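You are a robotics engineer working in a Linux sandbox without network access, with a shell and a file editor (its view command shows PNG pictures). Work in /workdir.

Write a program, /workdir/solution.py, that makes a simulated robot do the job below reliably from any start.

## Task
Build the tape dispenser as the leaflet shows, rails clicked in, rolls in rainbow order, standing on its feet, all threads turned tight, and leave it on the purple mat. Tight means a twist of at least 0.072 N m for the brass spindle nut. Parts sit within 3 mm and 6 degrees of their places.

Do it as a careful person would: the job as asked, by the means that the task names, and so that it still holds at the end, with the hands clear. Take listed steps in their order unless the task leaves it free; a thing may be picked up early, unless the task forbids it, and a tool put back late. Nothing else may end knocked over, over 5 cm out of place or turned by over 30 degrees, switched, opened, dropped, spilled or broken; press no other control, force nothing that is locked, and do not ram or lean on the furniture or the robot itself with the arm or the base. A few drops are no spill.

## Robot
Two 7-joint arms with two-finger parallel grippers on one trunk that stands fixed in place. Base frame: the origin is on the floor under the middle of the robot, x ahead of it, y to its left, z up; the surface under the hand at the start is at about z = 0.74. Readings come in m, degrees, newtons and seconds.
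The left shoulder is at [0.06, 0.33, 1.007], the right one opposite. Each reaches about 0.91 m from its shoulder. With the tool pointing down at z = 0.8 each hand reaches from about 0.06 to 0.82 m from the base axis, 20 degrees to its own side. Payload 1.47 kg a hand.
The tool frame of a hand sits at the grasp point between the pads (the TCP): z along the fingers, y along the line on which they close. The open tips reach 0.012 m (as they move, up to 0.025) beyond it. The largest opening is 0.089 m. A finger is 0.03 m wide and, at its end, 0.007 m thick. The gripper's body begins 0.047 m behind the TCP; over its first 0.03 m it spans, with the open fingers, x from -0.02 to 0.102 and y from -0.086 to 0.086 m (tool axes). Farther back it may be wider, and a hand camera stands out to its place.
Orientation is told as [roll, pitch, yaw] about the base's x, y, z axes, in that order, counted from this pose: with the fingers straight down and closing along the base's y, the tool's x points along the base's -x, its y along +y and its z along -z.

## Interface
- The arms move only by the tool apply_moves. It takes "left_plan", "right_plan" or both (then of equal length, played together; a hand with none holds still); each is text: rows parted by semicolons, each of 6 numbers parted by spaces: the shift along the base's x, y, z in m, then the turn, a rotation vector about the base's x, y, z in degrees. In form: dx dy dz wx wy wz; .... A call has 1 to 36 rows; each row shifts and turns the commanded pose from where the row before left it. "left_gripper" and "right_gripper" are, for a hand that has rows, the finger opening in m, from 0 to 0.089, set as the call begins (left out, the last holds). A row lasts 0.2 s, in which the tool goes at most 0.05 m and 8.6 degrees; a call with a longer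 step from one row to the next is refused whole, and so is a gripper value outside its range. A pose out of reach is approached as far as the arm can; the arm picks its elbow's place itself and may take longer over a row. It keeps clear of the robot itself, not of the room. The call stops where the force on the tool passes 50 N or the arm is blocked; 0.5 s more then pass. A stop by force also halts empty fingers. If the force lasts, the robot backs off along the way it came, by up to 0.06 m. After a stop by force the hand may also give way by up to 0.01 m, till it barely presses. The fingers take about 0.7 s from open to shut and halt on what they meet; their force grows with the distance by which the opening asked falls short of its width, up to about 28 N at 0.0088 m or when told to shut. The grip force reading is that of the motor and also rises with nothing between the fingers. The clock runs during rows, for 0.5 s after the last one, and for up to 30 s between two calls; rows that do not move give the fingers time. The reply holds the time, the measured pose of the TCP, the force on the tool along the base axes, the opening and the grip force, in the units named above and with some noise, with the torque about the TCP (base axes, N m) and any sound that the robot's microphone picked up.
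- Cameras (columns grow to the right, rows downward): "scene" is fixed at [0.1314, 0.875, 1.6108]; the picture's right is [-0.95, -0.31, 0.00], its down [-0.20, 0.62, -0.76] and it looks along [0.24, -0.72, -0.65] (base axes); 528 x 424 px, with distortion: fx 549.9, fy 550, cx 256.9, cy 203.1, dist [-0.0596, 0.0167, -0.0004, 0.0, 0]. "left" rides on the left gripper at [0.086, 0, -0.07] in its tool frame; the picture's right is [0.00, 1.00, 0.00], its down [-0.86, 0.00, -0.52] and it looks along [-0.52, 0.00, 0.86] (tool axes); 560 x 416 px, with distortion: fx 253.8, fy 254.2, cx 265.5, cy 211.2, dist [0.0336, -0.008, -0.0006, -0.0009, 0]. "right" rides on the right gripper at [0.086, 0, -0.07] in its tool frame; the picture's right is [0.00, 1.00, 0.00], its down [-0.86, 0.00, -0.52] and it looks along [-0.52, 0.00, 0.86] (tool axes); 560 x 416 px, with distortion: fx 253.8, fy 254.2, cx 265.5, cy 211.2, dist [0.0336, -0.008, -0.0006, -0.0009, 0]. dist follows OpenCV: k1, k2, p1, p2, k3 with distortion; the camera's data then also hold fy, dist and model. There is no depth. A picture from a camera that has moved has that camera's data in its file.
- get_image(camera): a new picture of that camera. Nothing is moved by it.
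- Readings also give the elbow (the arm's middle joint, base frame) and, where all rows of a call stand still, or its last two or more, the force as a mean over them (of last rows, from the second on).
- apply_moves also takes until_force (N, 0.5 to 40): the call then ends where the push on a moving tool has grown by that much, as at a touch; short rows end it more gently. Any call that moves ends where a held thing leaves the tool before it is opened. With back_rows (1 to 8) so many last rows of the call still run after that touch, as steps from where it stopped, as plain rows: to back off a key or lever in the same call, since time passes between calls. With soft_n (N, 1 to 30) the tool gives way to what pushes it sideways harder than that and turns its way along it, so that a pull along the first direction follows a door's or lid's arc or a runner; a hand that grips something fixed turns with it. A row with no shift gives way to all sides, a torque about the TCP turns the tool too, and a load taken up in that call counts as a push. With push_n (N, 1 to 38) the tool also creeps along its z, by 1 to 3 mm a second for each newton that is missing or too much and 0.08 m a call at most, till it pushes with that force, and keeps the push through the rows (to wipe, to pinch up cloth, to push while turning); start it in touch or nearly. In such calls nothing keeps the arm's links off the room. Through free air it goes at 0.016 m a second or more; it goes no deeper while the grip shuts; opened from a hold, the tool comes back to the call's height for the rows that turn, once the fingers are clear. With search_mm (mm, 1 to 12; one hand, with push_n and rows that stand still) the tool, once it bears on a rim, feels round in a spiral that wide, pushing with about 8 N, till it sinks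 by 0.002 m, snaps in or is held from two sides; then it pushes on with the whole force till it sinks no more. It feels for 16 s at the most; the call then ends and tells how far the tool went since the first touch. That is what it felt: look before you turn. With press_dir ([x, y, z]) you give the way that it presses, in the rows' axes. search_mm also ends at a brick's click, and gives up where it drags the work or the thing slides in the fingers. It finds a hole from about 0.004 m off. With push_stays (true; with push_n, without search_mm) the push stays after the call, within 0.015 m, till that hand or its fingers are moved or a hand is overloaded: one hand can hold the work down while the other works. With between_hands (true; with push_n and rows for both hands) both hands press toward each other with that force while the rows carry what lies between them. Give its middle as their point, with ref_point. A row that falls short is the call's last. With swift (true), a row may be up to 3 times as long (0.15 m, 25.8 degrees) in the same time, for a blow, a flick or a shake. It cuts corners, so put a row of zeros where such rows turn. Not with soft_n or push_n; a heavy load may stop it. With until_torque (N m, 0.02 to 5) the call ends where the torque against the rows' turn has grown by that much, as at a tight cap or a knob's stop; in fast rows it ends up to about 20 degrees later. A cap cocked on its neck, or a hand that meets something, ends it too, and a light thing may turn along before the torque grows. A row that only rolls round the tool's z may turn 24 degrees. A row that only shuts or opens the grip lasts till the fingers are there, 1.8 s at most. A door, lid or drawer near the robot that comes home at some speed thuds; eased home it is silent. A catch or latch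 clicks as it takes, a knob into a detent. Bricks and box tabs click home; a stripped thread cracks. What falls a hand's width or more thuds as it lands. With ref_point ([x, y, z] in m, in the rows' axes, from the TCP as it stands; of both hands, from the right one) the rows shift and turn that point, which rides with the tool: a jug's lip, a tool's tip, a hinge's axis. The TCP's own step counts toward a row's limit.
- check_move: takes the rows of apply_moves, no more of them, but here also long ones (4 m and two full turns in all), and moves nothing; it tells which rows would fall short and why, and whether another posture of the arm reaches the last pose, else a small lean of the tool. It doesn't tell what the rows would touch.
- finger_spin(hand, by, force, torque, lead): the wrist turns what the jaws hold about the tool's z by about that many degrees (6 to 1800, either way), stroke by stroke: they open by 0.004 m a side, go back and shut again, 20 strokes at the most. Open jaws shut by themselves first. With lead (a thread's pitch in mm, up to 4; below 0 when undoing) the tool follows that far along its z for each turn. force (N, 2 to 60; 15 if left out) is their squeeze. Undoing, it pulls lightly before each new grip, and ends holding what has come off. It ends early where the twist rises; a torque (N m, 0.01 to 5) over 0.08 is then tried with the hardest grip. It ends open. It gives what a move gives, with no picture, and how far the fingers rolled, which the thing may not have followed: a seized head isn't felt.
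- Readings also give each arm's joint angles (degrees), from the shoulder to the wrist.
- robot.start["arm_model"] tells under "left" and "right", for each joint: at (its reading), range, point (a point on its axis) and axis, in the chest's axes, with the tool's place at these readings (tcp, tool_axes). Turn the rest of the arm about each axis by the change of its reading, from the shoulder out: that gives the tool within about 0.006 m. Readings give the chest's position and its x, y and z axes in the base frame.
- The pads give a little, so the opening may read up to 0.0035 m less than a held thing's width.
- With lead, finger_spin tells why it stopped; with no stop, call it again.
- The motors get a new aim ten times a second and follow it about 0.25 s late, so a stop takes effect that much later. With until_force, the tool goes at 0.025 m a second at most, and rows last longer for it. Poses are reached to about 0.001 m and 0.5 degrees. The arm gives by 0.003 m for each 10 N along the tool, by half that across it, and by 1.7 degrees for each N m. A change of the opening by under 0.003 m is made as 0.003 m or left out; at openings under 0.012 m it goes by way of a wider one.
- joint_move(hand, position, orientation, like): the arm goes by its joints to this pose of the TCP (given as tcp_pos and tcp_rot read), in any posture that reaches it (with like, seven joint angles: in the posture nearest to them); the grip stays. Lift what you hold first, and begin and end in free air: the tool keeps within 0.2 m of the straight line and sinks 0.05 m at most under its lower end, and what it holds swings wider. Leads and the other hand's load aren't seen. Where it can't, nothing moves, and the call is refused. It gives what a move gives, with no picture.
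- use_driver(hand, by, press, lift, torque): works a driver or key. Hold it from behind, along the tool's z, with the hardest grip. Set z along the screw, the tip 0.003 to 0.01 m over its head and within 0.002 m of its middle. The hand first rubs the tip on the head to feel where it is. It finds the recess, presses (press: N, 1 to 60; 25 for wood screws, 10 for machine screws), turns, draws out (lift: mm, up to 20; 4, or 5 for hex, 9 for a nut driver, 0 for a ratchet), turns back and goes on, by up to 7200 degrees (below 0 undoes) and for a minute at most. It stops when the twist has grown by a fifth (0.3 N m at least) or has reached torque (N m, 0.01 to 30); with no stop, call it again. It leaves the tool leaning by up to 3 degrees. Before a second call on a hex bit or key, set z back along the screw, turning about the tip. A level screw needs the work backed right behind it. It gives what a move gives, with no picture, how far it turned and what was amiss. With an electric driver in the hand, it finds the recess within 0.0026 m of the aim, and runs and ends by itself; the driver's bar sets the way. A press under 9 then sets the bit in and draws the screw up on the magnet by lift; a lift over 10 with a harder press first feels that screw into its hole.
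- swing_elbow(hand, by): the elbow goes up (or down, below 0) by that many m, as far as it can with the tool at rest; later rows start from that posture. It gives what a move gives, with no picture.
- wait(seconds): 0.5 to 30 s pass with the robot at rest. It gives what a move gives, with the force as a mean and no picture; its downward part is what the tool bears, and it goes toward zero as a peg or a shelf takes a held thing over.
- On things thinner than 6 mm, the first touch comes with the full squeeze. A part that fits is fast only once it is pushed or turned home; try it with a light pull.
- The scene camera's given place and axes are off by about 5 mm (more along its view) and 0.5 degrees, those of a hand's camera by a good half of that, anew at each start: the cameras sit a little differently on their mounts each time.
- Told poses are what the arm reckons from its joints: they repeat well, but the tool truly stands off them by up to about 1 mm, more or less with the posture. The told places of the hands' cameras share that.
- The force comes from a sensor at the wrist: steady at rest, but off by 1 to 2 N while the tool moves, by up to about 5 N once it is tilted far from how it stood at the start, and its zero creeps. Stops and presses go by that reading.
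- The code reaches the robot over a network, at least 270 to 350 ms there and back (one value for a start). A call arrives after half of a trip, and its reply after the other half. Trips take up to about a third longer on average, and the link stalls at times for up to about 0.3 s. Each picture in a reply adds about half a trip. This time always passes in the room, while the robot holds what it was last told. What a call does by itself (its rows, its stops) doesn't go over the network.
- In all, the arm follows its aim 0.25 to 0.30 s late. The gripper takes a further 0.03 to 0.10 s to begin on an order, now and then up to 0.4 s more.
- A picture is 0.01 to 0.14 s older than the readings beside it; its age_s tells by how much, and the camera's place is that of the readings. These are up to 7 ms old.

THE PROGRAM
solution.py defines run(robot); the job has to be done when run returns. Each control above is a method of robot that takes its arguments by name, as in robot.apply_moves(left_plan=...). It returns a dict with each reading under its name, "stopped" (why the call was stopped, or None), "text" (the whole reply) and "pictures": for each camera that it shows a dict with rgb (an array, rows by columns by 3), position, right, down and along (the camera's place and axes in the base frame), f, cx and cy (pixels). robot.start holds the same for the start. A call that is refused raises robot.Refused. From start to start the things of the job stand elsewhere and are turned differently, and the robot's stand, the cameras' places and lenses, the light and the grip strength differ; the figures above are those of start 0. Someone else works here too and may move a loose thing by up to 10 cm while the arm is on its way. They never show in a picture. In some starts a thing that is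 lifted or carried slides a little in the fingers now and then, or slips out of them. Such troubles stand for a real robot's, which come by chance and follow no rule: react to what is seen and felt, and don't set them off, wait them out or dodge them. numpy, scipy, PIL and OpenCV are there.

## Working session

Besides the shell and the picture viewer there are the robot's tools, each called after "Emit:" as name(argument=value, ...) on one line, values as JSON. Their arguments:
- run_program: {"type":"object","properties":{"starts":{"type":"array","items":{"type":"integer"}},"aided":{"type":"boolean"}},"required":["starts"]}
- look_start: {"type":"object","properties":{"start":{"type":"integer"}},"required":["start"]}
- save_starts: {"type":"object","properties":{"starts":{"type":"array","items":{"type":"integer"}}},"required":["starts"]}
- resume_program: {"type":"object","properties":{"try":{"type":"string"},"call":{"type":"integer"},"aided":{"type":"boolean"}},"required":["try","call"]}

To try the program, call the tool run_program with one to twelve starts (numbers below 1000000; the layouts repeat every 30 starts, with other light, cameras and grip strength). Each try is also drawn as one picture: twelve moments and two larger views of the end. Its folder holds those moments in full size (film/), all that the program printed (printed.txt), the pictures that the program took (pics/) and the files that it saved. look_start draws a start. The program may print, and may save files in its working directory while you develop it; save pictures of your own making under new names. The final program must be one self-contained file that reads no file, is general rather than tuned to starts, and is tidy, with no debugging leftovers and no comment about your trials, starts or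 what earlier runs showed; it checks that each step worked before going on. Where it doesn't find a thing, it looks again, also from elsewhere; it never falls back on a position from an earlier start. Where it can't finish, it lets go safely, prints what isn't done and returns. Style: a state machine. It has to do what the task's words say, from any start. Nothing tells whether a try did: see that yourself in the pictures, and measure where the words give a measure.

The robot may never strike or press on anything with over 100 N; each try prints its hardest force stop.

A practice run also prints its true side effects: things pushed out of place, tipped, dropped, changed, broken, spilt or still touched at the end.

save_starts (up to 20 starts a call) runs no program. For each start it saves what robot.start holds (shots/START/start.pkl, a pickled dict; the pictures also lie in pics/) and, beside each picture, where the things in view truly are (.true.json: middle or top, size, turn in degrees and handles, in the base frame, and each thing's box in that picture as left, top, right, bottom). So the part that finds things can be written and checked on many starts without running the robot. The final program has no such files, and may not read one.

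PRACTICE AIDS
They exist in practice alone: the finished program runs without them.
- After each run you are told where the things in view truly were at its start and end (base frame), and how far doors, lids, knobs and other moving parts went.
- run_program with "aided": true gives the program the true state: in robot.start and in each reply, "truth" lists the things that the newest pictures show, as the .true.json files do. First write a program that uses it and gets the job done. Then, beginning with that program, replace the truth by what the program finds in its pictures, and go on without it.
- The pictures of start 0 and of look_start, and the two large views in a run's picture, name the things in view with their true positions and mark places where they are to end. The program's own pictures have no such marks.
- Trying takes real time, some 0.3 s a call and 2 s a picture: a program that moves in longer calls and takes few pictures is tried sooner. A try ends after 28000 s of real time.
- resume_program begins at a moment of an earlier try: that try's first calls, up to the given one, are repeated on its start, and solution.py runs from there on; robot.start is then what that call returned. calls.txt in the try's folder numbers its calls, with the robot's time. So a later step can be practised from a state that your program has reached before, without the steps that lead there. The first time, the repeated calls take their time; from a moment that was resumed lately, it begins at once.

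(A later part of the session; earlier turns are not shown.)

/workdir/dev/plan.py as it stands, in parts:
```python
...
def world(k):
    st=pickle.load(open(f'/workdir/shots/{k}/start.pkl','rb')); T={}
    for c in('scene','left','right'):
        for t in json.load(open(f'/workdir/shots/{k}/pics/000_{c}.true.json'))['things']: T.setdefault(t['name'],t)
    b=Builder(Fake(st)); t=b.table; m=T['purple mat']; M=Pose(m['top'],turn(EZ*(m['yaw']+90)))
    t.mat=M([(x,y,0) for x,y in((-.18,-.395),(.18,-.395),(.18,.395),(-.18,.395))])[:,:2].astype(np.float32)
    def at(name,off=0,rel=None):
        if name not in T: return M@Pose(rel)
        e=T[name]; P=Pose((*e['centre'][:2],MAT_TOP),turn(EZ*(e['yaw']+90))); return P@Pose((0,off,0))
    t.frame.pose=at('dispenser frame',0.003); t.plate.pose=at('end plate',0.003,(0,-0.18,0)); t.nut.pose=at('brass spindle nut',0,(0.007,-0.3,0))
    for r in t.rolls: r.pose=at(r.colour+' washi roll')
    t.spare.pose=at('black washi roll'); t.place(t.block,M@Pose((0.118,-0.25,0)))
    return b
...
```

```bash
cd /workdir && cat src/g_table.py src/h_hands.py
```

```text
# ---------------------------------------------------------------------------- the table

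LEAST_MERIT = 0.68


class Table:
    """What is known of the mat and of the things on it."""

    def __init__(self):
        self.frame, self.block, self.plate, self.nut, self.spare = Frame(), Block(), Plate(), Nut(), Roll("dark")
        self.rails = [Rail(name, hole) for name, hole in zip(("first rail", "second rail"), RAIL_HOLES)]
        self.rolls = [Roll(colour, Pose((0, 0, PLATE_THICK + i * ROLL_HEIGHT))) for i, colour in enumerate(RAINBOW)]
        self.to_fit = self.rails + self.rolls + [self.plate, self.nut]
        self.racked = dict(zip(self.rails, SOCKETS))
        self.mat = np.zeros((0, 2), np.float32)

    @property
    def parts(self):
        return [self.frame, self.block] + self.to_fit + [self.spare]

    @property
    def needed(self):
        """What has to be known for the next step."""
        return [self.frame] + [self.block if part in self.racked else part for part in self.to_fit[:1]]

    def attach(self, part):
        self.to_fit.remove(part)
        self.frame.attach(part)
        print(f"The {part.name} is on.")

    def at_seat(self, part):
        """Whether a part lies at its seat, or so near above it as the nut does on the end of its thread."""
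        if not (part.seat and part.pose and self.frame.pose):
            return False
        off = (self.frame.pose @ part.seat).inverse() @ part.pose
        return norm(off.p[:2]) < 0.005 and abs(off.p[2]) < (0.012 if part is self.nut else 0.005) and off.tilt < 12

    def obstacles(self, *but):
        """Points on all known things but these, and on a wall that stands for what is behind the mat."""
        clouds = [part.pose(part.points) for part in self.parts if part.pose and part not in but]
        y, z = np.mgrid[-0.7:0.5:0.015, MAT_TOP:1.02:0.015].reshape(2, -1)
        far = self.mat[:, 0].max() if len(self.mat) else 1.0
        return np.vstack(clouds + [np.c_[far + 0.02 + 0.35 * (z - MAT_TOP), y, z]])

    def note_mat(self, view):
        pixels = cv2.findNonZero(view.mat_area())
        if pixels is not None:
            corners = view.on_level(cv2.convexHull(pixels))[:, :2].astype(np.float32)
            self.mat = cv2.convexHull(np.vstack([self.mat, corners]))[:, 0]

    def inside_mat(self, point):
        """How far a point lies within the mat's edge."""
        return cv2.pointPolygonTest(self.mat, (float(point[0]), float(point[1])), True) if len(self.mat) else -1.0

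    def free_places(self, wish, arms, *but):
        """Places on the mat, the best first: near a wish, in easy reach of the arms and with room around."""
        grid = np.mgrid[0.2:0.7:0.01, -0.45:0.35:0.01].reshape(2, -1).T
        grid = np.array([(x, y, MAT_TOP) for x, y in grid if self.inside_mat((x, y)) > 0.06]).reshape(-1, 3)
        room = cKDTree(self.obstacles(*but)[:, :2]).query(grid[:, :2])[0]
        strain = sum(np.maximum(np.abs(arm.distance(grid) - 0.47) - 0.11, 0) for arm in arms)
        order = np.argsort(norm(grid - wish) + 10 * strain + 20 * np.maximum(0.11 - room, 0))
        return grid[order[room[order] > 0.06]]

    def place(self, part, pose):
        """Note where a part is, and with it what stands in it or on it."""
        if part is self.block:
            before = part.pose or part.last_seen
            pose = pose.turned(EZ * 180) if before and abs(wrap(pose.yaw - before.yaw)) > 90 else pose
            for rail, socket in self.racked.items():
                rail.pose = pose @ Pose(socket)
        elif part is self.frame:
            for rider in filter(self.at_seat, self.to_fit):
                rider.pose = pose @ part.pose.inverse() @ rider.pose
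        part.pose = pose

    def clear_view(self, view, part, level):
        """The view without the other things, as far as they rise above a level."""
        others = [other for other in self.parts if other.pose and other is not part
                  and not (part is self.block and other in self.racked)]
        return view.without(sum((placed(other.shape, other.pose) for other in others), []), level)

    def rate(self, views, part, guess, freedom):
        """How well a part shows about a guess, and its pose there. A pose adrift has to show better."""
        top = guess(part.points)[:, 2].max()
        merit, pose = part.rate([self.clear_view(view, part, top + 0.004) for view in views], guess, freedom)
        return (merit - 0.06 * (freedom is ADRIFT) if merit > LEAST_MERIT else 0.0), pose

    def guesses(self, view, part):
        """Poses in which a part may be, each with the freedom for its fit."""
        clear = self.clear_view(view, part, MAT_TOP + 0.02)
        mask = clear.mask(part.looks[0].colour) * clear.free
        patches = blobs(mask * view.mat_area())
        if part.stray:
            patches += [patch for patch in blobs(mask) if -0.1 < self.inside_mat(view.on_level(patch[0])[0]) < 0.03]
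        patches = [patch for patch in patches if angle_between(view.camera.p - view.on_level(patch[0])[0], EZ) < 50]
        if not part.stray:
            return [(pose, ON_MAT) for pose in search(clear, part.looks, part.anchors, part.rests, patches)]
        poses = sum((search(clear, part.looks, part.anchors, rests, patches) for rests in [part.rests] + part.tumbles), [])
        return list(itertools.product(poses, (ON_MAT, ADRIFT))) + self.perches(part)

    def perches(self, part):
        """Guesses for a part that has stayed on the frame, or for a rail that has stayed in the block."""
        guesses = []
        if part.seat and self.frame.pose and norm((part.last_seen.p - self.frame.pose(part.seat.p))[:2]) < 0.06:
            poses = [self.frame.pose @ part.seat.raised(z) for z in np.arange(0, part.entry - part.seat.p[2], 0.007)]
            guesses += itertools.product(poses, (PERCHED, ADRIFT))
        if part in self.rails and self.block.pose:
            guesses += [(self.block.pose @ Pose(socket), PERCHED) for socket in SOCKETS]
        return guesses

    def is_it(self, views, part, pose):
        """Whether what looks like a part is no other one: it has its telltale, and no look-alike is known there."""
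        others = [other.pose(other.anchors[0]) for other in self.parts if other.pose and other is not part
                  and other.looks[0].colour == part.looks[0].colour]
        if any(norm(other - pose(part.anchors[0])) < 0.01 for other in others):
            return False
        return not part.telltale or fit(views, part.telltale, pose, FIXED, reaches=(2,)).merit(6) > 0.5

    def spot(self, views, part):
        """Look for a part all over the last view. Gives the merits and poses of what may be it."""
        rated = [self.rate(views, part, *guess) for guess in self.guesses(views[-1], part)]
        return [(merit, pose) for merit, pose in rated if merit and self.is_it(views, part, pose)]

    def settle(self, part, rated):
        """Take the best of these merits and poses for a part's place. Tells whether any would do."""
        merit, pose = max(rated, key=lambda entry: entry[0], default=(0.0, None))
        if merit:
            self.place(part, pose)
        return merit > 0

    def follow(self, views, part):
        """Measure a part, or find it where it has gone. It counts as lost if neither works."""
        part = self.block if part in self.racked else part
        views = views if part.stray else views[-1:]
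        rated = [self.rate(views, part, part.pose, ADRIFT if part.stray else ON_MAT)]
        if part.stray or not rated[0][0]:
            rated += self.spot(views, part)
        if not self.settle(part, rated):
            part.lose()
            raise Setback(f"the {part.name} is not where it was")

    def refresh(self, view, *but):
        """Notice where the bare mat shows in place of a thing, and look for all that are lost."""
        for part in self.parts:
            if part not in self.racked and part not in but:
                if part.pose and view.share(part.pose(part.points), "mat") > 0.85:
                    part.lose()
                if part.lost:
                    self.settle(part, self.spot([view], part))
# ------------------------------------------------------------------------ the two hands

TRAVEL_GAP = 0.015
CARRY_HEIGHT, EMPTY_HEIGHT = MAT_TOP + 0.018, MAT_TOP + 0.155
APPROACH = 0.035
SLID = vec(0.003, 0.0003, 0.003, 0.3, 6, 1)


def overhead(grasp):
    """The pose, at the height of an empty hand's travel, from which the hand comes down to a grasp."""
    pose = grasp.backed(APPROACH)
    return pose.raised(max(0.0, EMPTY_HEIGHT + 0.002 - lowest(gripper(0.02), pose)))


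class Hands:
    """Moving about, looking, taking and putting down."""

    def __init__(self, robot, table):
        self.link, self.table = Link(robot), table
        self.left, self.right = self.arms = [Arm(self.link, hand) for hand in ("left", "right")]

    def other(self, arm):
        return self.left if arm is self.right else self.right

    def obstacles(self, arm):
        other, points = self.other(arm), self.table.obstacles()
        return np.vstack([points, other.pose(cloud(other.solids(), 0.01))]) if other.bracing else points

    def route(self, arm, goal, opening=None):
        """Go to the goal: with an empty hand high up, with a load no higher than it takes."""
        solids, obstacles = arm.solids(opening or 0.0), self.obstacles(arm)
        step, floor = (0.025, CARRY_HEIGHT) if arm.load else (0.035, EMPTY_HEIGHT)
        line, heights = arm.line(goal, step), []
        for pose in line:
            lift = floor - lowest(solids, pose)
            if not arm.load or pose in (line[0], line[-1]):
                lift = max(lift, 0.0)
            while clearance(solids, pose.raised(lift), obstacles) < TRAVEL_GAP:
                lift += 0.005
            heights.append(pose.p[2] + lift)
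        apart = np.abs(np.arange(len(line))[:, None] - np.arange(len(line)))
        heights = (np.array(heights) - step * np.maximum(apart - 1, 0)).max(1)
        path = [pose.raised(height - pose.p[2]) for pose, height in zip(line, heights)]
        stopped = arm.go(*path, goal, step=1.42 * step, opening=opening, still=2)
        if not stopped and 0.0025 < norm(arm.pose.p - goal.p) < 0.02:
            arm.target = arm.pose
            stopped = arm.go(goal)
        if stopped or norm(arm.pose.p - goal.p) > 0.004:
            arm.target = arm.pose
            raise Setback(f"the {arm.hand} hand did not get through")

    def parked(self, arm):
        return norm(arm.pose.p - arm.rest.p) < 0.02

    def park(self, arm):
        if not self.parked(arm):
            self.route(arm, arm.rest)

    def travel(self, arm, goal, opening=None):
        """Go to the goal once the other hand has made way."""
        if not self.other(arm).bracing:
            self.park(self.other(arm))
        self.route(arm, goal, opening)

    def withdraw(self, arm):
        """Let go of what is not the load, and back out of the work."""
        arm.target, arm.bracing = arm.pose, False
        if not arm.load:
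            if arm.reading("grip_force") > 5 and arm.width > 0.002:
                arm.set_jaws(min(arm.width + 0.012, FULL_OPEN))
            if lowest(arm.solids(), arm.pose) < EMPTY_HEIGHT - 0.01:
                arm.go(arm.target.backed(0.06), step=0.015)
                if not arm.reaches(overhead(arm.target)):
                    arm.go(Pose(arm.target.p, tool_axes(side_of(arm.target.R))).raised(0.03))

    def unblocked(self, arm, view):
        """The view without the hand's load and without the other hand."""
        other, hidden = self.other(arm), placed(arm.load.shape, arm.held) if arm.load else []
        return view.without(hidden + (placed(other.solids(), other.pose) if other.bracing else []))

    def look(self, arm):
        return self.unblocked(arm, arm.look())

    def easiest(self, arm, poses, side, solids):
        """The pose that is in reach, keeps clear of things and has the camera up and near that side, or None."""
        obstacles, rated = self.obstacles(arm), []
        for pose in poses:
            gap = min(clearance(solids, near, obstacles) for near in (pose, pose.backed(APPROACH)))
            if gap > 0.001 and lowest(BODY, pose) > MAT_TOP + 0.005:
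                awkward = abs(arm.side(pose) - side) + 300 * abs(pose.R[2, 1]) - 100 * pose.R[2, 0]
                rated.append((awkward - 10000 * min(gap, 0.01), pose))
        rated.sort(key=lambda entry: entry[0])
        return next((pose for _, pose in rated if arm.reaches(pose, overhead(pose))), None)

    def choose_grasp(self, part, sides):
        """The best arm and grasp for a part. sides tells the arms, the best first, and their cameras' best sides."""
        for skew, (arm, side) in itertools.product(part.skews, sides):
            grasp = self.easiest(arm, part.grasps(skew), side, gripper(part.width + part.play))
            if grasp:
                return arm, grasp
        part.lose()
        raise Setback(f"there is no way to take hold of the {part.name}")

    def reach_for(self, arm, part, grasp):
        """Bring the open hand before a part, looking from high and from low until the grasp holds good."""
        views, low = [], False
        for _ in range(8):
            if low:
                arm.go(overhead(grasp), grasp.backed(APPROACH), step=0.045, still=2)
            else:
                self.travel(arm, overhead(grasp), part.width + part.play)
            views.append(self.look(arm))
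            self.table.follow(views[-3:], part)
            self.table.refresh(views[-1], part)
            planned, grasp = grasp, self.choose_grasp(part, [(arm, arm.side(grasp))])[1]
            kept = norm(grasp.p - planned.p) < 0.008 and norm(rotvec_of(grasp.R @ planned.R.T)) < 20
            if kept and arm.target.p[2] - grasp.p[2] < 0.1:
                return grasp
            low = kept
        raise Setback(f"the {part.name} does not keep still")

    def close_on(self, arm, grasp, width, name):
        """Feel the last of the way to a grasp, and shut the fingers on something of that width."""
        arm.go(grasp.backed(APPROACH), still=0)
        if arm.feel(grasp, 8, step=0.005) and norm(arm.pose.p - grasp.p) > 0.004:
            raise Setback(f"the fingers met something at the {name}")
        arm.set_jaws(0.0)
        if abs(arm.width - width) > 0.003:
            raise Setback(f"the {name} is not between the fingers")

    def take(self, arm, part, grasp):
        grasp = self.reach_for(arm, part, grasp)
        self.table.racked.pop(part, None)
        part.lose()
        self.close_on(arm, grasp, part.width, part.name)
        grip = Pose(arm.pose.p, grasp.R).inverse() @ part.last_seen
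        arm.seize(part, grip.shifted(-EY * grip(part.pivot)[1]))
        arm.go(arm.target.raised(0.01), step=0.005, still=0)

    def gauge(self, arm, view):
        """Measure how the load sits in the fingers: as it was taken, unless it has clearly slid."""
        part, guess, closing = arm.load, view.tool @ arm.grip, view.tool.R[:, 1]
        options = dict(axes=np.c_[np.cross(closing, guess.axis), closing, guess.axis], pivot=part.pivot)
        best = fit([view], part.shape, guess, part.slack, **options)
        slid = max((fit([view], part.shape, guess.turned(closing * angle, guess(part.pivot)), SLID,
                        reaches=(14, 8, 5, 3, 2, 1.5), **options) for angle in (0, -10, 10)), key=lambda match: match.merit(20))
        if slid.merit(20) > best.merit(20) + 0.08:
            best = slid
        if best.merit(20) < 0.55:
            raise Setback(f"the {part.name} cannot be made out in the fingers")
        arm.grip = view.tool.inverse() @ best.pose

    def put_down(self, arm, goal=None):
        """Carry the load over the goal, if one is given, feel for the mat and let go."""
        if goal:
            self.travel(arm, goal.raised(CARRY_HEIGHT - lowest(arm.solids(), goal)))
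        arm.feel(arm.target.raised(MAT_TOP - 0.005 - lowest(arm.solids(), arm.target)), 4)
        arm.release(arm.load.play)
        self.withdraw(arm)

    def tune_camera(self, arm):
        """Refine where the camera sits on the hand from two opposite views of the frame."""
        frame, views = self.table.frame, []
        for side in (-90, 90):
            self.travel(arm, arm.facing(frame.pose((0, 0, 0.185)), side), FULL_OPEN)
            views.append(self.look(arm))
            self.table.follow(views, frame)
        match, pose = calibrate([view.without(placed(frame.loose, frame.pose)) for view in views], frame.firm, frame.pose)
        if match.merit(200) < 0.7:
            raise Setback(f"the {arm.hand} camera's pictures of the frame do not agree")
        arm.mount, arm.tuned = match.pose, True
        self.table.place(frame, Pose((*pose.p[:2], MAT_TOP), pose.R))
```

```bash
cd /workdir && cat src/i_steps.py; cat dev/trace.py
```

```text
# -------------------------------------------------------------------- the state machine

# From where to look, as an offset and the camera's side: over the mat, and around where a thing was lost.
OVER_MAT = ((0, 0.2, 0), (0, -0.2, 0), (0, 0, 0), (0.1, 0.2, 60), (0.1, -0.2, -60), (-0.1, 0.25, -60), (-0.1, -0.25, 60),
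            (0, 0.38, 0), (0, -0.38, 0))
AROUND = ((0, 0, 0), (0, 0.1, 70), (0, -0.1, -70), (0.12, 0, 0), (-0.12, 0, 0))
# Where else to feel for a seat, in mm: across the fingers, which is less sure, and along their closing line.
NEAR_MISSES = ((0, 0), (1.5, 0), (-1.5, 0), (0, 1.5), (0, -1.5), (3, 0), (-3, 0))
NUT_TORQUE = 0.125
STROKE = 270
MOST_VISITS = 10


class State(enum.Enum):
    (WAKE, SURVEY, MOVE_FRAME, FETCH, SET_DOWN, FIT, CONFIRM, BRACE, TIGHTEN, STAND, INSPECT, RECOVER, GIVE_UP,
     END) = range(14)


class Builder:
    """Each state is a method of the same name. It gives the next state, or None for whatever is next to do."""

    def __init__(self, robot):
        self.table = Table()
        self.hands = Hands(robot, self.table)
        self.link, self.frame = self.hands.link, self.table.frame
        self.left, self.right = self.hands.arms
        self.approved = None

    def run(self, state=State.WAKE):
        visits = collections.Counter()
        while state is not State.END:
            try:
                state = getattr(self, state.name.lower())() or self.next_state()
            except Setback as setback:
                print(f"Setback: {setback}.")
                state = State.RECOVER
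            visits[state, len(self.table.to_fit)] += 1
            if visits[state, len(self.table.to_fit)] > MOST_VISITS:
                state = State.GIVE_UP

    @property
    def carrier(self):
        return next((arm for arm in self.hands.arms if arm.load), None)

    def next_state(self):
        """The first thing that is still to do."""
        table, part = self.table, next(iter(self.table.to_fit), None)
        if any(thing.lost for thing in table.needed):
            return State.SURVEY
        if self.carrier:
            return State.MOVE_FRAME if self.frame.held else State.FIT if self.seating(self.carrier) else State.SET_DOWN
        if self.frame.pose.tilt > 45:
            return State.INSPECT
        if part in table.rolls + [table.plate] and table.at_seat(part):
            return State.CONFIRM
        if self.left.bracing:
            return State.STAND if not part else State.TIGHTEN if table.at_seat(part) else State.FETCH
        if not self.well_placed():
            return State.MOVE_FRAME
        return State.BRACE if not part or (part is table.nut and self.nut_is_handy()) else State.FETCH

    # Looking around

    def wake(self):
        for arm in self.hands.arms:
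            view = arm.view(self.link.robot.start["pictures"][arm.hand])
            arm.mount = calibrate([view])[0].pose
            self.table.note_mat(view)
        for arm in self.hands.arms:
            arm.jump(arm.rest.raised(0.03))
            arm.go(arm.rest)

    def lookouts(self):
        """Poses from which to search: around where a needed thing was lost, then all over the mat."""
        area = self.table.mat if len(self.table.mat) else np.array([arm.rest.p[:2] + (0.15, 0) for arm in self.hands.arms])
        low, high = area.min(0), area.max(0)
        rounds = [(part.last_seen(part.anchors[0])[:2], AROUND) for part in self.table.needed if part.lost and part.last_seen]
        for centre, offsets in rounds + [((low + high) / 2, OVER_MAT)]:
            for dx, dy, side in offsets:
                camera = vec(*np.clip(centre + (dx, dy), low, high), 1.02)
                yield Pose(camera - 0.06 * turn(EZ * side) @ EX, tool_axes(side, 17))

    def survey(self):
        table = self.table
        wanted = [part for part in table.parts if part in table.needed or not part.last_seen]
        for lookout in self.lookouts():
            arms = [arm for arm in self.hands.arms if not arm.bracing and arm.reaches(lookout)]
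            if arms:
                arm = min(arms, key=lambda arm: arm.distance(lookout.p) + 0.1 * self.hands.parked(arm) - bool(arm.load))
                self.hands.travel(arm, lookout, None if arm.load else FULL_OPEN)
                view = self.hands.look(arm)
                table.note_mat(view)
                table.refresh(view)
                if not any(part.lost for part in wanted):
                    return
        for part in table.needed:
            if part.lost:
                raise Setback(f"the {part.name} is nowhere to be seen")

    # Where the frame stands

    def workable(self, pose, margin):
        """Whether both hands can build on a frame that stands so, and the left one can tip it."""
        table, grasp, path = self.table, self.frame.rails_grasp(pose), self.frame.tipping(pose)
        obstacles = table.obstacles(self.frame, *table.to_fit)
        tools = [grasp.backed(0.08), grasp.backed(0.04), grasp] + [step @ pose.inverse() @ grasp for step in path[6::6]]
        return (0.28 < self.right.distance(pose.p) < 0.65 - margin and self.left.distance(pose.p) < 0.64 - margin
                and min(table.inside_mat(point) for point in path[-1](FOOTPRINT)) > 0.015 + margin
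                and min(clearance(ENVELOPE, step, obstacles) for step in path[::6]) > 0.012 + margin
                and min(clearance(gripper(FULL_OPEN), tool, obstacles) for tool in tools) > 0.01 + margin
                and self.left.reaches(*tools))

    def well_placed(self):
        """Whether the frame stands at a workable place, or has only been nudged from one."""
        pose, before = self.frame.pose, self.approved
        if before and norm(pose.p - before.p) < 0.008 and abs(wrap(pose.yaw - before.yaw)) < 5:
            return True
        self.approved = pose if self.workable(pose, 0.0) else None
        return self.approved is not None

    def work_place(self):
        """A workable place for the frame near where it is."""
        for point in self.table.free_places((self.frame.pose or self.frame.last_seen).p, self.hands.arms, self.frame)[:300]:
            for off in (20, 5, 35):
                place = Pose(point, turn(EZ * (self.left.kinematics.heading(Pose(point)) + off)))
                if self.workable(place, 0.012):
                    return place
        raise Setback("there is no free place for the frame")

    def move_frame(self):
        frame, place = self.frame, self.work_place()
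        if not frame.held:
            arms = sorted(self.hands.arms, key=lambda arm: arm.distance(frame.pose.p) - 0.1 * (arm is self.right))
            arm, grasp = self.hands.choose_grasp(frame, [(arm, wrap(frame.pose.yaw - place.yaw) / 2) for arm in arms])
            self.hands.take(arm, frame, grasp)
        self.hands.put_down(self.carrier, place @ self.carrier.grip.inverse())
        self.approved = place

    # Bringing a part to the frame

    def fetch(self):
        part = self.table.to_fit[0]
        arms = sorted((arm for arm in self.hands.arms if not arm.bracing), key=lambda arm: 0.04 * self.hands.parked(arm)
                      + max(arm.distance(part.pose.p), arm.distance(self.frame.pose.p)))
        arm, grasp = self.hands.choose_grasp(part, [(arm, self.fitting_side(arm, part)) for arm in arms])
        if arm.tuned:
            self.hands.take(arm, part, grasp)
        else:
            self.hands.tune_camera(arm)

    def fitting_side(self, arm, part):
        """The side of its heading on which the arm best has its camera to fit a part."""
        off = self.frame.pose.yaw - arm.kinematics.heading(self.frame.pose)
        if part is self.table.nut:
            return STROKE / 2
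        return wrap(off + bearing(part.seat.p)) if part in self.table.rails else wrap(off, 180)

    def seating(self, arm):
        """The load's pose at its seat, in the frame's own frame; None if it cannot be fitted as it is held."""
        part, pose = arm.load, self.frame.pose
        if abs(arm.skew) > part.most_skew or (part is self.table.nut and not self.left.bracing):
            return None
        point = vec(*part.seat.p[:2], max(part.seat.p[2], min(part.entry, 0.08)))
        tools = [pose @ Pose(point, turn(EZ * spin)) @ arm.grip.inverse() for spin in part.spins]
        tool = self.hands.easiest(arm, tools, self.fitting_side(arm, part), gripper(part.width + 0.008))
        return tool and Pose(part.seat.p, pose.R.T @ tool.R @ arm.grip.R)

    def set_down(self):
        """Put the load on a free place, as nearly as it goes in the way in which it is best taken."""
        arm = self.carrier
        part, solids = arm.load, arm.solids(arm.width + arm.load.play)
        wish = self.frame.pose((0, -0.17, 0)) if part is self.table.nut and self.frame.pose else arm.held.p
        lean = np.clip(arm.skew - np.copysign(part.laid_tilt, arm.skew), -20, 45)
        for point in self.table.free_places(wish, self.hands.arms)[:100:4]:
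            tools = [arm.facing(point, side, lean) for side in (-90, 90, -45, 45)]
            tools = [tool.shifted(point - (tool @ arm.grip)(part.anchors[0])) for tool in tools]
            tools = [tool.raised(MAT_TOP - lowest(solids, tool)) for tool in tools]
            goal = self.hands.easiest(arm, tools, arm.side(arm.target), solids)
            if goal:
                return self.hands.put_down(arm, goal)
        raise Setback(f"there is no free place for the {part.name}")

    # Fitting the parts

    def fit(self):
        """Hold the load over its seat, measure it and the frame, and put it on."""
        arm, frame = self.carrier, self.frame
        part, seat, planned = arm.load, self.seating(arm), frame.pose

        def over(height):
            return frame.pose @ seat.raised(height - seat.p[2]) @ arm.grip.inverse()

        hover = over(part.entry + 0.016)
        self.hands.travel(arm, hover.shifted(-part.standoff * turn(EZ * side_of(hover.R)) @ EX))
        view = arm.look()
        self.hands.gauge(arm, view)
        self.table.follow([self.hands.unblocked(arm, view)], frame)
        if norm(over(part.entry + 0.016).p - hover.p) < 0.01 and abs(wrap(frame.pose.yaw - planned.yaw)) < 10:
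            arm.go(over(part.entry + 0.016), over(part.entry + 0.008), step=0.02, still=0)
            {Rail: self.fit_rail, Roll: self.fit_roll, Plate: self.fit_plate, Nut: self.fit_nut}[type(part)](arm, part, over)

    def insert(self, arm, over, start, goal, within, force, step):
        """Feel the load down from one height toward another until it gets below a third."""
        for miss in NEAR_MISSES:
            offset = turn(EZ * side_of(arm.target.R)) @ vec(*miss, 0) / 1000
            arm.aim(over(start).shifted(offset), arm.grip.p)
            arm.feel(over(goal).shifted(offset), force, step)
            if arm.held.p[2] - MAT_TOP < within:
                return
            arm.go(over(start).shifted(offset), step=0.005, still=0)
        raise Setback(f"the {arm.load.name} does not go on")

    def press(self, arm, travel):
        """Press down step by step until something snaps. The fingers may sink by so much at most."""
        touch = arm.target
        for depth in np.arange(0.006, 0.03, 0.002):
            arm.go(touch.raised(-depth), step=0.002)
            sunk = touch.p[2] - arm.pose.p[2]
            if "snap" in self.link.sounds or sunk > travel or arm.reading("wrist_force")[2] > 38:
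                break
        arm.go(touch.raised(-sunk), step=0.004, still=0)

    def fit_rail(self, arm, rail, over):
        """Push it home by its shaft or, where the fingers slide on that, by its upper shoulder."""
        self.link.sounds = ""
        self.insert(arm, over, rail.entry + 0.003, RAIL_SEAT - 0.001, 0.009, 8, 0.0015)
        self.press(arm, 0.004)
        arm.release(0.008)
        if "snap" not in self.link.sounds and abs(arm.skew) < 10:
            arm.go(Pose((*arm.target.p[:2], MAT_TOP + SPINDLE_SHOULDER + 0.003 + tip_reach(0.008)), arm.target.R))
            arm.set_jaws(0.0)
            self.press(arm, 0.007)
            arm.set_jaws(0.02)
        if "snap" not in self.link.sounds:
            raise Setback(f"the {rail.name} has not clicked in")
        self.table.attach(rail)

    def fit_roll(self, arm, roll, over):
        deepest = SPINDLE_TOP - 0.043 - (over(0).p[2] - MAT_TOP)
        self.insert(arm, over, SPINDLE_TOP - 0.015, max(roll.seat.p[2] + 0.001, deepest), 0.112, 5, 0.004)
        arm.release(0.008)
        roll.pose = self.frame.pose @ roll.seat

    def fit_plate(self, arm, plate, over):
        self.insert(arm, over, SPINDLE_TOP - 0.006, SPINDLE_SHOULDER - 0.003, 0.124, 5, 0.0015)
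        arm.release(plate.play)
        plate.pose = self.frame.pose @ plate.seat

    def confirm(self):
        """See from above that the part lies on its seat."""
        table, frame, part = self.table, self.frame, self.table.to_fit[0]
        arm = min(self.hands.arms, key=lambda arm: norm(arm.pose.p - frame.pose.p))
        self.hands.travel(arm, Pose(frame.pose((0, 0, 0.195)), tool_axes(side_of(arm.target.R))))
        views = [self.hands.look(arm)]
        if not (table.settle(part, [table.rate(views, part, frame.pose @ part.seat, PERCHED)]) and table.at_seat(part)):
            part.lose()
            raise Setback(f"the {part.name} is not on its seat")
        table.attach(part)
        table.follow(views, frame)

    # The nut

    def nut_is_handy(self):
        """Whether the nut is on the spindle, or stands where the right hand gets it while the left one braces."""
        nut = self.table.nut
        beside = self.frame.pose.inverse()(nut.pose.p)[1] < -0.07 and self.right.distance(nut.pose.p) < 0.66
        return self.table.at_seat(nut) or (beside and nut.pose.tilt < 15)

    def brace(self):
        """Hold the frame by both rails, so that it does not turn with the nut."""
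        arm, frame = self.left, self.frame
        for distance in (0.08, APPROACH):
            planned = frame.rails_grasp(frame.pose)
            if distance > APPROACH:
                self.hands.travel(arm, planned.backed(distance), FULL_OPEN)
            else:
                arm.go(planned.backed(0.08), planned.backed(distance), step=0.02, still=2)
            self.table.follow([self.hands.look(arm)], frame)
            if norm(frame.rails_grasp(frame.pose).p - planned.p) > 0.008 or not self.well_placed():
                raise Setback("the frame is not where it was")
        self.hands.close_on(arm, frame.rails_grasp(frame.pose), RAILS_WIDTH, "pair of rails")
        arm.bracing = True

    def fit_nut(self, arm, nut, over):
        self.insert(arm, over, SPINDLE_TOP + 0.003, SPINDLE_TOP - 0.007, SPINDLE_TOP - 0.0015, 3, 0.001)
        arm.screw(arm.side(arm.target) + STROKE / 2, 8, 0.0015, arm.held.p)
        if not arm.feel(arm.target.raised(0.006), 4, step=0.001):
            raise Setback("the nut has not caught the thread")
        arm.release(0.01)
        nut.pose = nut.last_seen

    def regrip(self, arm, nut):
        """Turn the open hand back, and take the nut anew."""
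        def grasp():
            return Pose(self.frame.pose(nut.seat.p + EZ * (0.003 + tip_reach(nut.width))), tool_axes(side_of(arm.target.R)))

        if norm(arm.target.p - grasp().p) > 0.015:
            self.hands.travel(arm, arm.facing(overhead(grasp()).p, STROKE / 2), nut.width + 0.01)
            self.table.follow([self.hands.look(arm)], self.frame)
        arm.go(grasp(), step=0.01, opening=nut.width + 0.01, still=3)
        arm.screw(arm.side(arm.target) - STROKE / 2, 23.5)
        arm.set_jaws(0.0)
        if abs(arm.width - nut.width) > 0.003:
            nut.lose()
            raise Setback("the nut is not between the fingers")

    def tighten(self):
        arm, nut = self.right, self.table.nut
        for _ in range(12):
            self.regrip(arm, nut)
            idle = arm.reading("torque")[2]
            if arm.screw(STROKE, 5, NUT_PITCH * STROKE / 360, until_torque=0.06) and self.twist(arm, idle):
                self.table.attach(nut)
                return self.hands.withdraw(arm)
            if abs(self.left.width - RAILS_WIDTH) > 0.004:
                raise Setback("the rails have slipped out of the left hand")
        raise Setback("the nut does not get tight")

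    def twist(self, arm, idle):
        """Turn on by degrees. Tells whether the nut bears the wanted torque in two readings at rest."""
        before = 0.0
        for _ in range(20):
            arm.play([arm.target.turned(-EZ)] * 4)
            torque = arm.reading("torque")[2] - idle
            if torque >= NUT_TORQUE and before >= NUT_TORQUE - 0.03:
                return True
            before = torque
        return False

    # Onto its feet

    def stand(self):
        arm, frame = self.left, self.frame
        self.hands.park(self.right)
        path, arm.bracing = frame.tipping(frame.pose), False
        arm.seize(frame, arm.pose.inverse() @ frame.pose)
        arm.go(*[step @ arm.grip.inverse() for step in path], step=0.02)
        self.hands.put_down(arm)

    def inspect(self):
        """The dispenser has been seen on its feet. See that these are on the mat, and clear the hands."""
        for arm in self.hands.arms:
            self.hands.park(arm)
        if min(self.table.inside_mat(point) for point in self.frame.pose(FOOTPRINT)) > 0:
            print("Done: the dispenser stands on its feet on the mat.")
        else:
            print("Not done: the dispenser is built and on its feet, but not wholly on the mat.")
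        return State.END

    # When something goes wrong

    def recover(self):
        self.hands.withdraw(self.right)
        if not (self.left.bracing and self.right.load and self.frame.pose):
            self.hands.withdraw(self.left)

    def give_up(self):
        """Let go of everything on the mat, clear the hands and tell what is missing."""
        steps = [lambda: self.carrier and self.set_down(), lambda: self.carrier and self.hands.put_down(self.carrier)]
        steps += [functools.partial(step, arm) for step in (self.hands.withdraw, self.hands.park) for arm in (self.right, self.left)]
        for step in steps:
            with contextlib.suppress(Setback):
                step()
        missing = [f"fit the {part.name}" for part in self.table.to_fit] + ["see the dispenser stand on its feet"]
        print(f"Not done: {', '.join(missing)}.")
        return State.END


def run(robot):
    Builder(robot).run()


# ---- dev trace
import pickle as _pk, traceback as _tb, time as _time
np.set_printoptions(precision=4, suppress=True, linewidth=200)
_log=open('trace.txt','w'); _N=[0]; _print=print; _B=[]
def log(*a): _print(*a,file=_log,flush=True)
def print(*a):
    _print(_N[0],*a); log('#',*a)
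_call=Link.call
def _c(self,control,**kw):
    _N[0]+=1
    try: r=_call(self,control,**kw)
    except Setback as e:
        log(_N[0],'REFUSED',e); raise
    L=self.readings
    h=kw.get('hand') or ('left' if 'left_plan' in kw else 'right')
    opts={k:v for k,v in kw.items() if not k.endswith('_plan') and k not in('position','orientation','like','hand')}
    n=kw.get(h+'_plan','').count(';')+1
    extra=[l[:400] for l in L['text'].split('\n') if not l.startswith(('left_','right_','chest','time',"left joints","right joints","stopped in row"))]
    log(_N[0],'t%.0f'%L['time'],control[:5],h[0],n,opts,L[h+'_tcp_pos'],L[h+'_tcp_rot'],'F',L[h+'_wrist_force'],'T',L[h+'_torque'],'w',L[h+'_width'],L[h+'_grip_force'],'q',np.round(L[h+'_joint angles']).astype(int).tolist(),(r or '')[:400],extra or '')
    return r
Link.call=_c
_P=lambda p: None if p is None else (p.p,p.R)
def _state(b):
    t=b.table
    return dict(parts={p.name:_P(p.pose) for p in t.parts},seen={p.name:_P(p.last_seen) for p in t.parts},fitted=[p.name for p in t.frame.fitted],racked=[p.name for p in t.racked],mat=t.mat,approved=_P(b.approved),stray=[p.name for p in t.parts if p.stray],
        arms={a.hand:dict(mount=_P(a.mount),tuned=a.tuned,load=a.load and a.load.name,grip=_P(a.grip),span=a.span,bracing=a.bracing,target=_P(a.target)) for a in b.hands.arms})
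_TN={'first rail':'tape rail','second rail':'tape rail','nut':'brass spindle nut','frame':'dispenser frame','end plate':'end plate'}
_T=[None]; _FP=cloud(FRAME[:1]+FRAME[-1:])
def _cmp(part,pose):
    T=_T[0]
    if not T or pose is None: return ''
    name=_TN.get(part.name,part.name.replace(' roll',' washi roll'))
    pts=part.points if part.name!='frame' else _FP
    c=pose(pts.min(0)/2+pts.max(0)/2)
    ts=[t for t in T if t['name']==name and 'centre' in t]
    if not ts: return '(unseen)'
    t=min(ts,key=lambda t:norm(t['centre']-c))
    return 'err %s tilt %s/%.1f'%(np.round((t['centre']-c)*1000,1),t['tilt'],pose.tilt)+(' yaw %s/%.1f'%(t['yaw']+90,pose.yaw) if not isinstance(part,Round) else '')
_look=Arm.look
def _l(self):
    _N[0]+=1
    r=self.link.robot.get_image(camera=self.hand); pic=r['pictures'][self.hand]
    v=self.view(pic); T=r.get('truth'); _T[0]=T['things'] if isinstance(T,dict) else T
    _pk.dump(dict(pic={k:x for k,x in pic.items() if k!='rgb'},hand=self.hand,tool=_P(v.tool),width=v.opening,truth=_T[0],readings={k:x for k,x in self.link.readings.items() if k not in('pictures','truth')},state=_state(_B[0])),open('v%03d.pkl'%_N[0],'wb'))
    log(_N[0],'LOOK',self.hand,self.load and self.load.name,_cmp(self.load,self.held) if self.load else '')
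    return v
Arm.look=_l
_init=Builder.__init__
def _i(self,robot):
    _B.append(self); _init(self,robot)
    _pk.dump({k:x for k,x in robot.start.items() if k!='pictures'},open('start.pkl','wb'))
Builder.__init__=_i
def _wrap_state(name):
    f=getattr(Builder,name)
    def g(self):
        log('==',name.upper(),'after call',_N[0],'t%.0f'%self.link.readings['time'],'cpu %.0f'%_time.process_time())
        _pk.dump(dict(state=_state(self),next=name),open('s%03d.pkl'%_N[0],'wb'))
        return f(self)
    setattr(Builder,name,g)
for _s in State:
    if hasattr(Builder,_s.name.lower()): _wrap_state(_s.name.lower())
_fit=fit; _M=[]
def fit(*a,**k):
    _M.append(_fit(*a,**k)); return _M[-1]
_follow=Table.follow; _R=[]
_settle=Table.settle
def _se(self,part,rated):
    b=part.pose; ok=_settle(self,part,rated)
    if ok or part.last_seen or b: log('   settle',part.name,ok,' '.join('%.2f'%m for m,_ in rated[:1]+sorted(rated[1:],key=lambda e:-e[0])[:2]),'raw %.2f'%_R[0] if b and _R else '',('moved %s'%np.round((part.pose.p-b.p)*1000,1) if b else part.pose.p) if ok else '',_cmp(part,part.pose) if ok else '')
    _R.clear(); return ok
Table.settle=_se
def _wr(c):
    f=c.rate
    def g(self,*a):
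        r=f(self,*a); _R.append(r[0]); return r
    c.rate=g
for _k in (Part,Rail,Frame): _wr(_k)
_lose=Part.lose
def _lo(self,near=None):
    if _tb.extract_stack(limit=2)[0].name not in('take','seize','unload'): log('   LOSE',self.name)
    _lose(self,near)
Part.lose=_lo
_gauge=Hands.gauge
def _g(self,arm,view):
    b=arm.grip; part=arm.load; _M.clear(); e0=_cmp(part,arm.held)
    try: _gauge(self,arm,view)
    finally:
        g=arm.grip
        log('   gauge',part.name,' '.join('%.2f'%m.support for m in _M),_M[0].count,np.round((g(part.pivot)-b(part.pivot))*1000,1),np.round(rotvec_of(g.R@b.R.T),1),_cmp(part,arm.held))
Hands.gauge=_g
_cal=calibrate
def calibrate(*a):
    m,p=_cal(*a); e=CAMERA_MOUNT.inverse()@m.pose
    log('   calibrate %.2f %d'%(m.support,m.count),np.round(e.p*1000,1),np.round(rotvec_of(e.R),2)); return m,p
```

```bash
cd /workdir && sed -i 's/r\.colour+/r.looks[0].colour+/' dev/plan.py && cat dev/pv.py && time python dev/plan.py
```

```text
import pickle,glob,json,os,sys,time
for _f in sorted(glob.glob('/workdir/src/[a-z]_*.py')): exec(compile(open(_f).read(),_f,'exec'))
np.set_printoptions(precision=4,suppress=True,linewidth=170)
NOM=Pose((0.086,0,-0.07),Rotation.from_matrix(np.array([[0,1,0],[-0.8563,0,-0.5165],[-0.5165,0,0.8563]]).T).as_matrix())
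def toolof(L,h): return Pose(L[h+'_tcp_pos'],Rotation.from_euler('xyz',L[h+'_tcp_rot'],degrees=True).as_matrix()@TOOL_DOWN)
def load(run,i,mount=NOM):
    d=pickle.load(open(f'/workdir/runs/{run}/v%02d.pkl'%i,'rb')); h=d['cam']
    v=View(d['pic'],toolof(d['last'],h),d['last'][h+'_width'],mount); v.rgb=d['pic']['rgb']; v.d=d; return v
def startview(s,h):
    d=pickle.load(open(f'/workdir/shots/{s}/start.pkl','rb'))
    v=View(d['pictures'][h],toolof(d,h),d[h+'_width'],NOM); v.rgb=d['pictures'][h]['rgb']; return v
def mstr(m):
    e=NOM.inverse()@m; return '%s %s'%(np.round(e.p*1000,2),np.round(rotvec_of(e.R),2))
def draw(v,items,s=2,box=None,gamma=1.0,free=None):
    im=(255*(v.rgb[:,:,::-1]/255.)**gamma).astype(np.uint8)
    im[~v.free]=(im[~v.free]*0.8+(0,0,40)).astype(np.uint8)
    im=cv2.resize(im,None,fx=s,fy=s,interpolation=cv2.INTER_CUBIC)
    for shape,pose in items:
        for u in v.outline(shape,pose,free=free)[1]: cv2.circle(im,tuple(np.round((u[:2]+.5)*s-.5).astype(int)),0 if s<3 else 1,(0,255,0),-1)
    if box: im=im[int(box[1]*s):int(box[3]*s),int(box[0]*s):int(box[2]*s)]
    return im
def tile(ims,cols,out='/tmp/a.png'):
    ims=list(ims)
    while len(ims)%cols: ims.append(ims[0]*0)
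    cv2.imwrite(out,np.vstack([np.hstack(ims[i:i+cols]) for i in range(0,len(ims),cols)]))
def rundir(run):
    return glob.glob('/workdir/runs/%s*'%run)[0] if not os.path.isdir('/workdir/runs/'+run) else '/workdir/runs/'+run
def looks(run): return [int(f[-7:-4]) for f in sorted(glob.glob(rundir(run)+'/v???.pkl'))]
def table_of(st):
    t=Table(); t.mat=np.array(st['mat'],np.float32); P=lambda x: x and Pose(*x)
    names={p.name:p for p in t.parts}
    for k in st['fitted']: t.to_fit.remove(names[k]); t.frame.attach(names[k])
    for p in t.parts: p.pose=P(st['parts'][p.name]); p.last_seen=P(st['seen'][p.name]); p.stray=p.name in st.get('stray',())
    t.racked={p:o for p,o in t.racked.items() if p.name in st['racked']}
    t.names=names
    return t
def shot(run,n):
    R=rundir(run); d=pickle.load(open(R+'/v%03d.pkl'%n,'rb'))
    pngs=sorted((f for f in glob.glob(R+'/pics/*.png') if not os.path.basename(f).startswith('000_')),key=lambda f:int(os.path.basename(f).split('_')[0]))
    pngs=pngs[-len(looks(run)):]
    rgb=cv2.imread(pngs[looks(run).index(n)])[:,:,::-1].copy()
    a=d['state']['arms'][d['hand']]
    v=View(dict(d['pic'],rgb=rgb),Pose(*d['tool']),d['width'],Pose(*a['mount'])); v.rgb=rgb; v.d=d
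    v.table=table_of(d['state']); v.load=a['load'] and v.table.names[a['load']]; v.grip=a['load'] and Pose(*a['grip'])
    if v.load: v.load.held=True
    return v
def dots(v,outs,s=2,box=None,gamma=1.0):
    im=draw(v,[],s,None,gamma)
    for o in outs:
        if len(o[0]):
            dist,st=v.edges(o[1],o[2],o[3],1.5)
            for u,dd,ss in zip(o[1],dist,st): cv2.circle(im,tuple(np.round((u[:2]+.5)*s-.5).astype(int)),1,(0,255,0) if abs(dd)<.8 and ss>.008 else (0,0,255),-1)
    if box: im=im[int(box[1]*s):int(box[3]*s),int(box[0]*s):int(box[2]*s)]
    return im
0 2.1s move r L 0.59 R 0.36 r-81>-90 r134>140 r-71>-65 r-61>-60 r-53>-65 r-65>-65 r-56>-60 r-57>-65 l21>17 r7>-63 r128>139
1 2.1s move r L 0.58 R 0.33 r-93>-87 r137>136 r-65>-68 l14>24 r-77>-68 r-75>-63 r-66>-68 l12>24 l22>19 r8>-68 r130>136
2 2.0s move r L 0.58 R 0.48 r-77>-78 r153>150 r-55>-52 l15>18 l18>18 l28>18 l22>18 l24>23 l22>23 r-6>-56 r142>137
3 2.1s move r L 0.57 R 0.43 r-71>-65 r158>153 r-35>-44 l34>40 l37>40 r-46>-39 l40>40 l29>30 l27>30 r-2>-45 r133>135
4 2.0s L 0.52 R 0.50 r-71>-65 r159>154 l45>46 l38>41 l40>41 l40>46 l47>41 l44>46 l44>46 r-21>-39 r131>135
5 2.0s L 0.53 R 0.48 r-68>-63 r148>161 l34>44 l42>44 l44>44 l43>39 l36>39 l33>44 l48>39 r-22>-40 r136>137
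6 1.9s L 0.61 R 0.48 r-60>-54 r156>161 r-27>-32 l48>45 l36>40 r-37>-27 l41>40 l42>45 l40>45 r-8>-29 r131>132
7 2.0s move r L 0.57 R 0.46 r-75>-78 r140>144 r-55>-52 l16>20 l19>20 l30>20 l23>20 l26>15 l24>15 r-7>-58 r129>132
8 2.1s move r L 0.57 R 0.57 r-70>-78 r159>151 l21>17 l20>22 l21>22 l18>17 l26>22 l13>22 l13>22 r-14>-49 r131>132
9 1.9s L 0.56 R 0.52 r-68>-61 r148>154 l45>45 l40>40 l42>40 l40>45 l33>45 l32>40 l47>35 r-18>-35 r135>130
10 2.2s move r L 0.60 R 0.30 r-88>-83 r143>139 r-62>-65 r-69>-65 r-75>-65 r-72>-70 r-63>-65 r-65>-70 l12>16 r13>-67 r136>139
11 2.1s move r L 0.61 R 0.47 r-55>-65 r159>159 r-31>-38 l34>39 l37>39 r-42>-33 l39>39 l30>39 l28>39 r0>-38 r133>131
12 2.0s move r L 0.58 R 0.51 r-76>-74 r153>144 l29>20 l13>20 l15>20 l25>20 l20>20 l23>15 l22>15 r-7>-54 r141>131
13 2.0s move r L 0.58 R 0.45 r-70>-62 r159>157 r-32>-41 l34>31 l37>31 r-43>-46 l40>31 l30>31 l28>31 r-1>-43 r134>138
14 2.0s move r L 0.58 R 0.48 r-77>-79 r153>149 l16>22 l14>17 l17>17 l27>17 l21>17 l24>22 l22>22 r-4>-56 r142>136
15 2.1s move r L 0.48 R 0.51 r-77>-74 r152>154 r-55>-48 l27>34 l31>34 r-51>-48 r-42>-43 l40>39 l36>39 r11>-48 r129>NONE
16 2.0s move r L 0.58 R 0.42 r-87>-87 r143>139 r-68>-62 l20>18 l24>18 l18>23 l27>18 l16>18 l13>18 r0>-61 r133>137
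17 2.0s move r L 0.57 R 0.39 r-85>-88 r145>137 r-68>-63 l22>19 l27>19 r-63>-63 l14>24 l18>19 l15>19 r0>-63 r136>136
18 2.1s move r L 0.62 R 0.44 r-66>-67 r148>156 r-44>-41 l37>32 l40>32 r-40>-41 l28>37 l33>32 l31>32 r1>-39 r138>133
19 2.0s move r L 0.59 R 0.36 r-82>-83 r132>137 r-65>-58 l26>25 r-62>-63 r-61>-58 l17>20 l23>15 l19>15 r9>-64 r139>131
20 2.0s L 0.57 R 0.50 r-51>-54 r150>156 r-32>-28 l43>42 l47>42 l43>47 l51>42 l51>47 l50>47 r-11>-30 r139>131
21 2.0s move r L 0.57 R 0.43 r-86>-85 r143>141 r-65>-60 l19>19 l23>19 r-61>-60 l26>19 l15>19 l13>19 r-1>-60 r133>139
22 2.1s move r L 0.54 R 0.50 r-66>-64 r149>160 r-42>-37 l38>40 l42>40 r-54>-42 l29>35 l35>30 l32>30 r5>-43 r139>NONE
23 2.1s move r L 0.58 R 0.43 r-89>-78 r141>138 r-68>-63 l18>16 l22>16 l31>16 l25>16 l14>16 l26>21 r0>-60 r131>136
24 2.0s move r L 0.58 R 0.48 r-77>-78 r152>150 r-56>-52 l14>18 l17>18 l27>18 l21>18 l23>23 l22>23 r-7>-56 r141>137
25 1.9s L 0.60 R 0.51 r-48>-52 r152>159 r-14>-30 l45>42 l49>42 l44>47 l52>42 l39>42 l52>47 r-6>-26 r141>134
26 2.0s move r L 0.58 R 0.42 r-87>-85 r143>141 r-67>-60 l19>20 l23>20 l17>25 l26>20 l15>20 l12>20 r-3>-61 r133>139
27 2.0s move r L 0.58 R 0.40 r-85>-86 r145>140 r-66>-61 l22>20 l26>20 r-61>-61 l13>25 l18>20 l15>20 r0>-62 r136>138
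28 2.0s move r L 0.58 R 0.51 r-78>-74 r151>144 l28>20 l27>25 l14>20 l24>20 l18>20 l21>15 l20>15 r-10>-54 r139>131
29 2.0s move r L 0.57 R 0.51 r-76>-73 r153>145 l28>21 l13>21 l15>21 l25>21 l19>21 l23>16 l22>16 r-8>-54 r141>132
real	1m7.657s
user	1m6.862s
sys	0m0.175s
```

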